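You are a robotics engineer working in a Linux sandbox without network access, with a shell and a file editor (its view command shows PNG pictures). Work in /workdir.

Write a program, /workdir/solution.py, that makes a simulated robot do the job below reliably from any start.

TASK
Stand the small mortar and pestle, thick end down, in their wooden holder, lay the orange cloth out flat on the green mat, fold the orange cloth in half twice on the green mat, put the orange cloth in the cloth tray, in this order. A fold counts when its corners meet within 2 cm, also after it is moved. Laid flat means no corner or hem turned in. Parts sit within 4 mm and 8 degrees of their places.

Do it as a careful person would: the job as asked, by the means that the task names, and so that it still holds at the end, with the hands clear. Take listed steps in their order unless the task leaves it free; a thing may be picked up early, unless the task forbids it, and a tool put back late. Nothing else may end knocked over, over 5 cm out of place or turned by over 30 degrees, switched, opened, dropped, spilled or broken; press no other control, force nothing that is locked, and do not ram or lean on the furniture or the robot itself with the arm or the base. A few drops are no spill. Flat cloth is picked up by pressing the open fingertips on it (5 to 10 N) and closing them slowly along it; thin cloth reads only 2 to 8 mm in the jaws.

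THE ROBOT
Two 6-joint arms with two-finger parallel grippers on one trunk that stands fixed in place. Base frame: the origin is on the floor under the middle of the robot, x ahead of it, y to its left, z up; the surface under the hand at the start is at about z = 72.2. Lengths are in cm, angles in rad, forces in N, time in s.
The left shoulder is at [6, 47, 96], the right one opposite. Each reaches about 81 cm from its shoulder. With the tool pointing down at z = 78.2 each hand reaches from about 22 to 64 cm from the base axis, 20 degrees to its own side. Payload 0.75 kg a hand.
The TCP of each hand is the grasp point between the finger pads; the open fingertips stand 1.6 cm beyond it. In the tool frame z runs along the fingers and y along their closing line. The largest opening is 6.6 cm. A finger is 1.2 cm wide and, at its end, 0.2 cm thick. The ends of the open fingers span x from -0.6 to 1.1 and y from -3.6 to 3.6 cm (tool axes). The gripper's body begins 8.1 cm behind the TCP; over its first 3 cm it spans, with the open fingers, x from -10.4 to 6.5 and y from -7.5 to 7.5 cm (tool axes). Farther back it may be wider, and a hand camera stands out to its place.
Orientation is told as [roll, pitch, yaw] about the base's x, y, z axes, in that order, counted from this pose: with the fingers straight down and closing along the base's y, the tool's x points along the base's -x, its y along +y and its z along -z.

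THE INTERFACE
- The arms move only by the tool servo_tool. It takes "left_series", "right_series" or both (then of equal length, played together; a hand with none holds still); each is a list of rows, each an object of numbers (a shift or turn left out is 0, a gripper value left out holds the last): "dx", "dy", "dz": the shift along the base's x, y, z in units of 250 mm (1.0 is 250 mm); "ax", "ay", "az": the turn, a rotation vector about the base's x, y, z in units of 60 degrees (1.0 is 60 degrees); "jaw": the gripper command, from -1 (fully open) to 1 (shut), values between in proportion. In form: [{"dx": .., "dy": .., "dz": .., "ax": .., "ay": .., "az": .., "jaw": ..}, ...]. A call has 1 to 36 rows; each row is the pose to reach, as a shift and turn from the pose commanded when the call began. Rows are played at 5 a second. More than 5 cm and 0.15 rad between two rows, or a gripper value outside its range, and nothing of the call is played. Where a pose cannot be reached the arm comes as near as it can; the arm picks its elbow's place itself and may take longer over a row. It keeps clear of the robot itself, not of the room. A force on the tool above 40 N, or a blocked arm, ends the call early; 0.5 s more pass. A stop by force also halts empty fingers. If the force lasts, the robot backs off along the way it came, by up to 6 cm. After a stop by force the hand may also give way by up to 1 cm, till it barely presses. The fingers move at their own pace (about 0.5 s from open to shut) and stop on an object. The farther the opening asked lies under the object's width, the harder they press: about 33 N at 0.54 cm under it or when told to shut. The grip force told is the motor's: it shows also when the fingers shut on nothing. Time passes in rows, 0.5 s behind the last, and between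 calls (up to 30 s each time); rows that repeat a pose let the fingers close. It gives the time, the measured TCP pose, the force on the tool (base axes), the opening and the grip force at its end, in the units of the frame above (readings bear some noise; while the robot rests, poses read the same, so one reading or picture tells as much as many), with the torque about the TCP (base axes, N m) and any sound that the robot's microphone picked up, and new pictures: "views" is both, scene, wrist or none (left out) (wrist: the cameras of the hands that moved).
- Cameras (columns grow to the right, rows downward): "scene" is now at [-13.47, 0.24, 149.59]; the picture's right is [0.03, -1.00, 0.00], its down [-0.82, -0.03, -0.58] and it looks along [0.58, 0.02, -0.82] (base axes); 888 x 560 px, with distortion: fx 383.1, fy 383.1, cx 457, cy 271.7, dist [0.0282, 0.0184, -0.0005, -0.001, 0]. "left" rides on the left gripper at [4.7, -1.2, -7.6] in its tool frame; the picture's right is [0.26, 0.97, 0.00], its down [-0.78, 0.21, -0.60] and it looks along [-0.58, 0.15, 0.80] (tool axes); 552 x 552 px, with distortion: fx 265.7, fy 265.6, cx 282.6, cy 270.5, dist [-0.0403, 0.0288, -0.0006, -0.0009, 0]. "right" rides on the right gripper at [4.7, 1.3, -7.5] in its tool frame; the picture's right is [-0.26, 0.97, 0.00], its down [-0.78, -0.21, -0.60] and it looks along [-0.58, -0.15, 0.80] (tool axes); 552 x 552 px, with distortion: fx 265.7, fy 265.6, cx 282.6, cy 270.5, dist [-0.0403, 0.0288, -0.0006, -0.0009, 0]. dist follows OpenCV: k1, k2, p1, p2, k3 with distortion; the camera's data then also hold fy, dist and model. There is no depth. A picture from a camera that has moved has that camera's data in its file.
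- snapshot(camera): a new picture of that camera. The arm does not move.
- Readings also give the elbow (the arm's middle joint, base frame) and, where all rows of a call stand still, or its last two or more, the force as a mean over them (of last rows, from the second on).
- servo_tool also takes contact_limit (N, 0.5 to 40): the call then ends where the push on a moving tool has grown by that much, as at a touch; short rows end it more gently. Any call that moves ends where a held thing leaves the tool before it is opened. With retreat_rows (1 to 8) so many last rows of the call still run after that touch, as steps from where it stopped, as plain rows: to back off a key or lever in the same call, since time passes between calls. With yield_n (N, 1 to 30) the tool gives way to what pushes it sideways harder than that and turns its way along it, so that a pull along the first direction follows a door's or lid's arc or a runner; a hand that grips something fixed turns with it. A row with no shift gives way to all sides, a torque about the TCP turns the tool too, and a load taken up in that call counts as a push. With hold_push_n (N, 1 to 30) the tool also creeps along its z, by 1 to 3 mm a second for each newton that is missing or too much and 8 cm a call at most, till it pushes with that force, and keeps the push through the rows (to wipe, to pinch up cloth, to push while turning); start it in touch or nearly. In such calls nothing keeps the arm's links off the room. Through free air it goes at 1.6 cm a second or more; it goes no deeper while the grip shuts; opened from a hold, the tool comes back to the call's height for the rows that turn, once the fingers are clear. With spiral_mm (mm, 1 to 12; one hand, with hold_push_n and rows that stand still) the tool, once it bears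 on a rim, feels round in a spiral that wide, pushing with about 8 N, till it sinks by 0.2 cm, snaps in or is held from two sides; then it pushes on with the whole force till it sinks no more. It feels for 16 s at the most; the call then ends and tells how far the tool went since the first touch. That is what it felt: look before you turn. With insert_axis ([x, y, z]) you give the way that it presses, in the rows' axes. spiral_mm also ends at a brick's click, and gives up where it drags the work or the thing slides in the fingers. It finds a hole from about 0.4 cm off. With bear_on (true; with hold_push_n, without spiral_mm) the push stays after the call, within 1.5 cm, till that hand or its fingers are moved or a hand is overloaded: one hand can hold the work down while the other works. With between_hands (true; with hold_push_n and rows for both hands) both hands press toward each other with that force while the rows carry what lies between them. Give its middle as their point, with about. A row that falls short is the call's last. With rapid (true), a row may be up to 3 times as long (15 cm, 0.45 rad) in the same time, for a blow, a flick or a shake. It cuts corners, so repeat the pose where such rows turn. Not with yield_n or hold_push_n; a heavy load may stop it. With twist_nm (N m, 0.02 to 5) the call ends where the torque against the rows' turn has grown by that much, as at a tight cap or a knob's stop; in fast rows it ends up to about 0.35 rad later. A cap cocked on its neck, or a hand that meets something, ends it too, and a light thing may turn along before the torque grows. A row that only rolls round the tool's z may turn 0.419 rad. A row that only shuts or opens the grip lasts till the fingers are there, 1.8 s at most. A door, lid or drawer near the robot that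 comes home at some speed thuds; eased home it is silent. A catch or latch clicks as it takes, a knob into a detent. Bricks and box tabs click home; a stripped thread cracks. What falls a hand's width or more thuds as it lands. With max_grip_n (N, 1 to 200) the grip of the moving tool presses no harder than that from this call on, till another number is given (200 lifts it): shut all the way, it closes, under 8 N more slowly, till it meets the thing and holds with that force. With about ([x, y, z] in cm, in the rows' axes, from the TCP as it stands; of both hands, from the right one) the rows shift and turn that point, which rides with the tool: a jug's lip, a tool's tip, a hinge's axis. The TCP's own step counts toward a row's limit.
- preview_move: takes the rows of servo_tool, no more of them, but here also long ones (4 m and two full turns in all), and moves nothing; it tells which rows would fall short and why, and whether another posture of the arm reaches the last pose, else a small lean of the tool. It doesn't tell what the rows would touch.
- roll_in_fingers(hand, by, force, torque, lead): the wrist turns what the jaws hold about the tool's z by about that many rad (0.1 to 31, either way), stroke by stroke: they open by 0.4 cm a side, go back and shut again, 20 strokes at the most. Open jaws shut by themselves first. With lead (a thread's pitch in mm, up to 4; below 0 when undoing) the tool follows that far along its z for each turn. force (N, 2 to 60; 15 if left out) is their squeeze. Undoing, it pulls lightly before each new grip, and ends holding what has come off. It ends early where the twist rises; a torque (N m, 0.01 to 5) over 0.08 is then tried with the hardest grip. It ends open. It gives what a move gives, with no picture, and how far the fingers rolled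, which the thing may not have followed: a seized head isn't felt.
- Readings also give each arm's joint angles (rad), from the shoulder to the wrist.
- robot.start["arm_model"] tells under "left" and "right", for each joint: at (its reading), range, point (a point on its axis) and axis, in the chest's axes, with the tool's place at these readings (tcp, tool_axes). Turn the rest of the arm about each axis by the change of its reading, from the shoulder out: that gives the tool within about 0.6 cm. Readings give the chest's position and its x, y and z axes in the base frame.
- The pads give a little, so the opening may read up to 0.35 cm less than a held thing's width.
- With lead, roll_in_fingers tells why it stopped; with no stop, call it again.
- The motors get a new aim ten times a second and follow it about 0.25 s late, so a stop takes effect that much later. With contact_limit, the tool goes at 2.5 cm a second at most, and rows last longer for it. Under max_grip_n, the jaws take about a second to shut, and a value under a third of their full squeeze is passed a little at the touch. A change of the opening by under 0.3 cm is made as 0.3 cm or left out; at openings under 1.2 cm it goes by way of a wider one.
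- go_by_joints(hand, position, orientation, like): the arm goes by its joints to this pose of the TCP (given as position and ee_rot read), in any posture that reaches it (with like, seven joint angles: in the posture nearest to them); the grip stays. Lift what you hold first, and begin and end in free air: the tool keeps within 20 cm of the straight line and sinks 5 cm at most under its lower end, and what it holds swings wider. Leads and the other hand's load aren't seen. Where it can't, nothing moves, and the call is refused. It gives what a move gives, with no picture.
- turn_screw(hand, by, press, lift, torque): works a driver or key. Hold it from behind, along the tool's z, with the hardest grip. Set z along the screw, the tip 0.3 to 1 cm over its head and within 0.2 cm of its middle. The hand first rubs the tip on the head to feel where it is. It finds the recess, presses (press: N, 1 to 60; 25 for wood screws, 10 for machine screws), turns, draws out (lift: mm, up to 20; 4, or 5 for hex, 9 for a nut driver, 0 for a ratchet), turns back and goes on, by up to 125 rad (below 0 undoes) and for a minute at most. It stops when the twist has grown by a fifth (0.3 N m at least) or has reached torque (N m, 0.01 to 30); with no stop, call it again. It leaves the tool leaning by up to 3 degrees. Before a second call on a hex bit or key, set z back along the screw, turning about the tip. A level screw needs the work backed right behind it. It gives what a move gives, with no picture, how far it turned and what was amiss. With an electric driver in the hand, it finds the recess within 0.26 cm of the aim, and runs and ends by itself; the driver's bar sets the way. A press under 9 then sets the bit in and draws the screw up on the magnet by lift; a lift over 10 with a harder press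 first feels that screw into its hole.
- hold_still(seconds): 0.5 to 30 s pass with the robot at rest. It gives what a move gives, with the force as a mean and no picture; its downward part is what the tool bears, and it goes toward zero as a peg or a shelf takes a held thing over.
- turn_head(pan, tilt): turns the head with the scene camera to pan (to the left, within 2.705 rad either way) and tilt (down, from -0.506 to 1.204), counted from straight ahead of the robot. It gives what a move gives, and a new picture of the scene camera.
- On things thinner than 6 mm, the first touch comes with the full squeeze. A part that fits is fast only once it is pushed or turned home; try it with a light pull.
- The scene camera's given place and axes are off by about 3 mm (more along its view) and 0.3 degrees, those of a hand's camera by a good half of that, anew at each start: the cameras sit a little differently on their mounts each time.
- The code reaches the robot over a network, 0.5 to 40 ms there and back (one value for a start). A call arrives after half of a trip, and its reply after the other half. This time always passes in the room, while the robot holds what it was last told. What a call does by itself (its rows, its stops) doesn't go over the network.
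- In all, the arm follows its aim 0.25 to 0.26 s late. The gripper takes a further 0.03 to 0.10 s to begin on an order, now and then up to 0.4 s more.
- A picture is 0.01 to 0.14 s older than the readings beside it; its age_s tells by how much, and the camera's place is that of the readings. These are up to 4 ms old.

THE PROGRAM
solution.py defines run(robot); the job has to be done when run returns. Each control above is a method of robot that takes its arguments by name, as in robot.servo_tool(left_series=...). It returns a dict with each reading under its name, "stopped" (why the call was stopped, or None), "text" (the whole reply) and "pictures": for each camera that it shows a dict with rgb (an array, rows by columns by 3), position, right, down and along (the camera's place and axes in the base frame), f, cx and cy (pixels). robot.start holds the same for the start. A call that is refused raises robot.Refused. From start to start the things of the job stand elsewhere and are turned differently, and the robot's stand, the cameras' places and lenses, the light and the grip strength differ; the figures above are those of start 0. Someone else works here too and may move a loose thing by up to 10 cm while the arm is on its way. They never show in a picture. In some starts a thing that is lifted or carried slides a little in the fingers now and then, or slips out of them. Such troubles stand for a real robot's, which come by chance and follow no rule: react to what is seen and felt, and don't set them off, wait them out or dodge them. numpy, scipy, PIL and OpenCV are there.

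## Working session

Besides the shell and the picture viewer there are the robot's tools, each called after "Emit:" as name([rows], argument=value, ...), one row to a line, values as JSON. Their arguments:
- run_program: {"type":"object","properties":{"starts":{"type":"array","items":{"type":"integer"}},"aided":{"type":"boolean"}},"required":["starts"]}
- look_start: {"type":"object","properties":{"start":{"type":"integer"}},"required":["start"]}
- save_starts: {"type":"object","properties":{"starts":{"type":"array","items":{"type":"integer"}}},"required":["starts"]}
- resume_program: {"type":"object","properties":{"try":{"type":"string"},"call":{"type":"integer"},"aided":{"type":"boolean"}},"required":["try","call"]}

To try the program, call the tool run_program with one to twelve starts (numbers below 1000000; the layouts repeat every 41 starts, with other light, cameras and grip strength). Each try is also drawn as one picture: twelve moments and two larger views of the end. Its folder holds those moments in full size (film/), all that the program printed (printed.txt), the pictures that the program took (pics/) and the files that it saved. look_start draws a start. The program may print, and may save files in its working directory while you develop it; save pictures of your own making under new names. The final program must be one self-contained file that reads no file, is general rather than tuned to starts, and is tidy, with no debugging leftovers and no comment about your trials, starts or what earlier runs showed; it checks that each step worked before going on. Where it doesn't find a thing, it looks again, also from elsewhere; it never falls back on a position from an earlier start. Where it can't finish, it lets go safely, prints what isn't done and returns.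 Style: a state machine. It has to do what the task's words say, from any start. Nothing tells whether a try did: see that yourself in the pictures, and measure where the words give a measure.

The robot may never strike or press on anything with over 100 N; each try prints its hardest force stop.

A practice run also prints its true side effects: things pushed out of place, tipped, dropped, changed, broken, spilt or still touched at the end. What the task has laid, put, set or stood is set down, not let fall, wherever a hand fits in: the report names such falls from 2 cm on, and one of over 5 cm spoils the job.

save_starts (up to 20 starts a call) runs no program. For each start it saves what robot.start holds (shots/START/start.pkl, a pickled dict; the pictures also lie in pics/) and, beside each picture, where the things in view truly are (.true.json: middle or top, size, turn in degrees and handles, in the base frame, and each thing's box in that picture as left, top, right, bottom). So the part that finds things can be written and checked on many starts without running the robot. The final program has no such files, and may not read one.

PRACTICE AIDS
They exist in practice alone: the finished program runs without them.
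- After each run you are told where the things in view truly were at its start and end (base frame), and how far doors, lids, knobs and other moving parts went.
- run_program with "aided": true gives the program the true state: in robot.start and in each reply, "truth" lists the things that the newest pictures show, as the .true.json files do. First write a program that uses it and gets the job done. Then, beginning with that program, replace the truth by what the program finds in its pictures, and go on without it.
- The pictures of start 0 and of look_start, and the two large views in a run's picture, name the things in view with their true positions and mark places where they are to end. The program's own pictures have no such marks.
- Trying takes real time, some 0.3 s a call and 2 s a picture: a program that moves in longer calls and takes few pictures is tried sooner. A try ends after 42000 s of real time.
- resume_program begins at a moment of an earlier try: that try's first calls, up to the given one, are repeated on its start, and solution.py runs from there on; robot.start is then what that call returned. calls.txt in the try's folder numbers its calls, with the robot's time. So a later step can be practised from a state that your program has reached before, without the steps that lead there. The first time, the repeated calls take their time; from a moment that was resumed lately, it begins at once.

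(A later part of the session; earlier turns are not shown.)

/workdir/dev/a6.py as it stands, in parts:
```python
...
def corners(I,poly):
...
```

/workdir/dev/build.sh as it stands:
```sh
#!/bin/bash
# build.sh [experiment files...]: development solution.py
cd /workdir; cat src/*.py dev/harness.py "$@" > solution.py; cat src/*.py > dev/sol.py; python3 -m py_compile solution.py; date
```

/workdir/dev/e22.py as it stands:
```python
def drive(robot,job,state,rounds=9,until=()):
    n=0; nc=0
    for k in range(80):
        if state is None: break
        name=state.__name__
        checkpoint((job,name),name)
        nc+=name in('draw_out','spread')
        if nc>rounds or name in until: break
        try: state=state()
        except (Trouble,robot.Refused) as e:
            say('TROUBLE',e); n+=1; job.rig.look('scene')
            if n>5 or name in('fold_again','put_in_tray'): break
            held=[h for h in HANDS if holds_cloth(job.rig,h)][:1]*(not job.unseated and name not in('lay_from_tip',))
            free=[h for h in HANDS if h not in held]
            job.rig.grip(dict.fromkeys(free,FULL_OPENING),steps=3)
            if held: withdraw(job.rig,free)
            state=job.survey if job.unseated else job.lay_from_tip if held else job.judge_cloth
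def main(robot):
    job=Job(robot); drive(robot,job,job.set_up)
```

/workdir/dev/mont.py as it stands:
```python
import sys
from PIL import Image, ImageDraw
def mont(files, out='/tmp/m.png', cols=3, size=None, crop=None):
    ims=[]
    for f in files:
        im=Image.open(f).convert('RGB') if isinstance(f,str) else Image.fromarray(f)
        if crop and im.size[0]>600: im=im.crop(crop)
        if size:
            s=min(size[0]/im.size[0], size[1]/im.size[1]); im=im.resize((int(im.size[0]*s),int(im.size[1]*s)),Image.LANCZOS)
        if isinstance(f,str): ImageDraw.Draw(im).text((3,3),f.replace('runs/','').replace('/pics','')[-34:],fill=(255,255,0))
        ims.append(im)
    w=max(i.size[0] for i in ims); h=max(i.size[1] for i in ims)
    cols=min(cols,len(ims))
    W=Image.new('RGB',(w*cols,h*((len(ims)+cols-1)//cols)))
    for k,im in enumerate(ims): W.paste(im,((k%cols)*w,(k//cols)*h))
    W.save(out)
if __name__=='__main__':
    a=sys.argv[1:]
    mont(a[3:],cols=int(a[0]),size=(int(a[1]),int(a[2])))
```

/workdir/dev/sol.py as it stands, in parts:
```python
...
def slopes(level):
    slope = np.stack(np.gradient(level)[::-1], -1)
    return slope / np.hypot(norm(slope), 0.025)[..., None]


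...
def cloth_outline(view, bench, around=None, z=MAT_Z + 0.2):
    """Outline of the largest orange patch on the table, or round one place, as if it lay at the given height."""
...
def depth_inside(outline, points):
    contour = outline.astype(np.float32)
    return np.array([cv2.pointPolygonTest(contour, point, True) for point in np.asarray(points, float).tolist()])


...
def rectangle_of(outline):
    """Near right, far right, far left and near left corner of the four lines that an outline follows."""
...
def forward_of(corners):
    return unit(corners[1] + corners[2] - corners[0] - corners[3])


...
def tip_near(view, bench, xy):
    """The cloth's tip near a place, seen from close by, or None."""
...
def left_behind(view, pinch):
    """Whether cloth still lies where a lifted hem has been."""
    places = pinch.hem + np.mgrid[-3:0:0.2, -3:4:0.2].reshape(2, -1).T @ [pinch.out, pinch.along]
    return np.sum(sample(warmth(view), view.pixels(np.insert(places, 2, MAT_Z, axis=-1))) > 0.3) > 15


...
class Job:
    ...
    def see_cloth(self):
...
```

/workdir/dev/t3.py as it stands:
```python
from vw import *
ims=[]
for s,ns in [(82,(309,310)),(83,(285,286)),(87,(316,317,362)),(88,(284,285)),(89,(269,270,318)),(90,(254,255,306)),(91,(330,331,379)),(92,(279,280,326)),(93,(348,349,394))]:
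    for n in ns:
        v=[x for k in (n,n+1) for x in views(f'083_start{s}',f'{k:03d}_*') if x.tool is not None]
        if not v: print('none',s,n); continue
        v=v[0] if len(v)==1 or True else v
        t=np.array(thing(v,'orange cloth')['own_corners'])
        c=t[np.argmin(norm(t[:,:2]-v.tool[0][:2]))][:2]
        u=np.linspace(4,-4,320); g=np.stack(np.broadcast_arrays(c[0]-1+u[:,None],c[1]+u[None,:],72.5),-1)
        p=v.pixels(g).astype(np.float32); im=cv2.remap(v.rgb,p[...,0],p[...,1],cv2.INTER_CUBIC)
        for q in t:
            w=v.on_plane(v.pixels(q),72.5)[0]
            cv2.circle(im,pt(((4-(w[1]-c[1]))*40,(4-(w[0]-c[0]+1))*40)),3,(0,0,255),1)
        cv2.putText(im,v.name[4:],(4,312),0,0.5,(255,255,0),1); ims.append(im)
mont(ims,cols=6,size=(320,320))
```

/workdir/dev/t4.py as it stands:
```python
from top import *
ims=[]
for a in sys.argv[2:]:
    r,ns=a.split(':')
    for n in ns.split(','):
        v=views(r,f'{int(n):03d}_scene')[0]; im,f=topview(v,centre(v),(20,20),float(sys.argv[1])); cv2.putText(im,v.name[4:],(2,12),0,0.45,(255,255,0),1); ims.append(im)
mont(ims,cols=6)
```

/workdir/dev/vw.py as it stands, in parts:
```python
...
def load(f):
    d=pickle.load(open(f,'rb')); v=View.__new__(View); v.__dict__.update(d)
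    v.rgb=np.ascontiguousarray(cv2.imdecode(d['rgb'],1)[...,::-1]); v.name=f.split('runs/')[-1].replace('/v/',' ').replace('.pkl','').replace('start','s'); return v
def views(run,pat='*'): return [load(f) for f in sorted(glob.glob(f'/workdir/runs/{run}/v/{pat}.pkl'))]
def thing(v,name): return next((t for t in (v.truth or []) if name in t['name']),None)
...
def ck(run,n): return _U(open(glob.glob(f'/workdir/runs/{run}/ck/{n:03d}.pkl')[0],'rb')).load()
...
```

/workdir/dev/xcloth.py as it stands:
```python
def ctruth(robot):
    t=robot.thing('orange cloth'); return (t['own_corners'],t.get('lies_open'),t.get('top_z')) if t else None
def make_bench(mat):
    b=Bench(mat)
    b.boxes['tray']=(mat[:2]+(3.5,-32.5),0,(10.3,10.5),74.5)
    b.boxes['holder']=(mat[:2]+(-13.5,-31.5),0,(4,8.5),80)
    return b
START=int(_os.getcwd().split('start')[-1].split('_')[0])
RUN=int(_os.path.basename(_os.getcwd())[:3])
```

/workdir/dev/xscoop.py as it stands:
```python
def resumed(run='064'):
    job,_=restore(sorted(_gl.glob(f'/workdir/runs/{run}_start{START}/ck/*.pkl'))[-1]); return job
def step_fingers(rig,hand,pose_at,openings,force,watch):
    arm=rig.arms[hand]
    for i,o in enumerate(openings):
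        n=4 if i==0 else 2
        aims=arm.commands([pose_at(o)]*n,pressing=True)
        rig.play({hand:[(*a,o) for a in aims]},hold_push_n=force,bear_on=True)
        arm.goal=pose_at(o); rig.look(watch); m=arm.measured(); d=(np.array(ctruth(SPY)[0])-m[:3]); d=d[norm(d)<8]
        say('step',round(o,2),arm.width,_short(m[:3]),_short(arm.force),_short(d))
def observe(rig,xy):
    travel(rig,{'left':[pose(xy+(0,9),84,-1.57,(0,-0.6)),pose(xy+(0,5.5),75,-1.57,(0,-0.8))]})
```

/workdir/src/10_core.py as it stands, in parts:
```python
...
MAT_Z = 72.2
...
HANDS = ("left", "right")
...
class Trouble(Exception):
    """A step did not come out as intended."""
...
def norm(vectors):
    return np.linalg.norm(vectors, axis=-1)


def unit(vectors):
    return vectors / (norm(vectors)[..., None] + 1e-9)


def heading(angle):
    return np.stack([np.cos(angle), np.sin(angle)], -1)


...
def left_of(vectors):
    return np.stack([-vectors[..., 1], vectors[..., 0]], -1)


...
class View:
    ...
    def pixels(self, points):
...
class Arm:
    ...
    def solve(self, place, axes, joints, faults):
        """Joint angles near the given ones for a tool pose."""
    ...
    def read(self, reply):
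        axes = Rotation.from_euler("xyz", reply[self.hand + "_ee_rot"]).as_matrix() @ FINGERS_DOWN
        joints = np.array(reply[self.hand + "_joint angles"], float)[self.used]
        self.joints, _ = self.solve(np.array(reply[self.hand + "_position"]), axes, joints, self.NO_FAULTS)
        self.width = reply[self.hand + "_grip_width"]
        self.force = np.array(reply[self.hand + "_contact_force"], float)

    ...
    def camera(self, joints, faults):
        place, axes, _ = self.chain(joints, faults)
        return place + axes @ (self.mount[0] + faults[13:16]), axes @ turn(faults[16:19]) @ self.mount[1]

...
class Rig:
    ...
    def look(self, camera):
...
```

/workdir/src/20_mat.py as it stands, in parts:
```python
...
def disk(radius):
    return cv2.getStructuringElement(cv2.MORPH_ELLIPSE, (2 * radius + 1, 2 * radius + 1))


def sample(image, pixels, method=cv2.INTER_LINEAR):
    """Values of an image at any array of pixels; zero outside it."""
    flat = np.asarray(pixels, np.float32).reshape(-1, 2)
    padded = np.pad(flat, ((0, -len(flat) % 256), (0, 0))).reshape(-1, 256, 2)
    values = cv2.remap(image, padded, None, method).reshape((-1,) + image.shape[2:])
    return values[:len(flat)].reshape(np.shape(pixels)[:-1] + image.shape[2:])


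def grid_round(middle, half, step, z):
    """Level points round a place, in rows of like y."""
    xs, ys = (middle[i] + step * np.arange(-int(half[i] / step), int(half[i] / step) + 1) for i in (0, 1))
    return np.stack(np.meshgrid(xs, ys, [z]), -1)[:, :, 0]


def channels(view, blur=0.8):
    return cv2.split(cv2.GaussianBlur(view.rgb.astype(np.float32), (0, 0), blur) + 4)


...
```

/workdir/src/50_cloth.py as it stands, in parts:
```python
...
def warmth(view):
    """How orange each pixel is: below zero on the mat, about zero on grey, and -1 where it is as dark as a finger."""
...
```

```bash
cd /workdir
cat > dev/e33.py <<'E'
_carry=carry
def carry(rig,paths,speed=14.0):
    ps=list(paths.values())
    if len(paths)==2 and len(ps[0])==3 and ps[0][-1][2]<MAT_Z+4:
        _carry(rig,{h:p[:2] for h,p in paths.items()},speed); [rig.look(h) for h in HANDS]
        _carry(rig,{h:p[2:] for h,p in paths.items()},speed); [rig.look(h) for h in HANDS]; rig.look('scene')
    else: _carry(rig,paths,speed)
_so=slip_out
def slip_out(rig,hands,way):
    _so(rig,hands,way); [rig.look(h) for h in HANDS]
def main(robot):
    job=resumed('064'); job.see_cloth()
    drive(robot,job,job.fold_once,until=('judge_cloth','put_in_tray'))
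E
dev/build.sh dev/xcloth.py dev/xjob.py dev/xscoop.py dev/e22.py dev/e33.py
```

```text
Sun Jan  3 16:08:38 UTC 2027
```

Emit:
resume_program(try="064_start60", call=215, aided=true)

```text
refused: try: one of 083_start86, 083_start83, 083_start88, 083_start90, 083_start84, 083_start89, 083_start92, 083_start85, 083_start87, 083_start91, 083_start82, 083_start93
```

```bash
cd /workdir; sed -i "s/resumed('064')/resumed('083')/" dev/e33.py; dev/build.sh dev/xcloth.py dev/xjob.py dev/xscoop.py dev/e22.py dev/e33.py
```

```text
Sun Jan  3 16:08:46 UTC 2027
```

Emit:
resume_program(try="083_start82", call=280, aided=true)

```text
start 82: the program ran to its end; ended at 612 s after 92 calls; force stops 0; side effects: none; picture: runs/084_start82/film.png
truly, at the start (base frame, cm): small cream mortar middle [32.1, 36.3, 73.7], turned 0.0 degrees; small cream pestle middle [24.6, 53.8, 75.5], turned 50.0 degrees; orange cloth middle [47.8, 42.5, 74.2], its own corners [[53.9, 39.0, 72.4], [45.2, 35.8, 72.1], [47.1, 39.7, 79.6], [51.4, 54.2, 72.1]], 23% lying open; green mat top [41.5, 8.0, 72.2], turned -90.0 degrees; cloth tray top [45.0, -24.5, 72.4], turned -90.0 degrees; wooden mortar holder middle [28.0, -23.5, 73.7], turned -90.0 degrees; cloth tray middle [45.0, -24.5, 73.2], turned -90.0 degrees
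truly, at the end (base frame, cm): small cream mortar middle [28.0, -19.6, 74.5], turned 0.0 degrees; small cream pestle middle [27.9, -28.5, 76.3], turned 57.0 degrees; orange cloth middle [34.6, 0.2, 72.9], its own corners [[42.6, 7.0, 72.3], [41.2, 8.2, 73.3], [41.3, 8.0, 72.3], [40.2, 8.0, 73.0]], 26% lying open; green mat top [41.5, 8.0, 72.2], turned -90.0 degrees; cloth tray top [45.0, -24.5, 72.4], turned -90.0 degrees; wooden mortar holder middle [27.9, -23.8, 73.7], turned -91.0 degrees; cloth tray middle [45.0, -24.5, 73.2], turned -90.0 degrees
```

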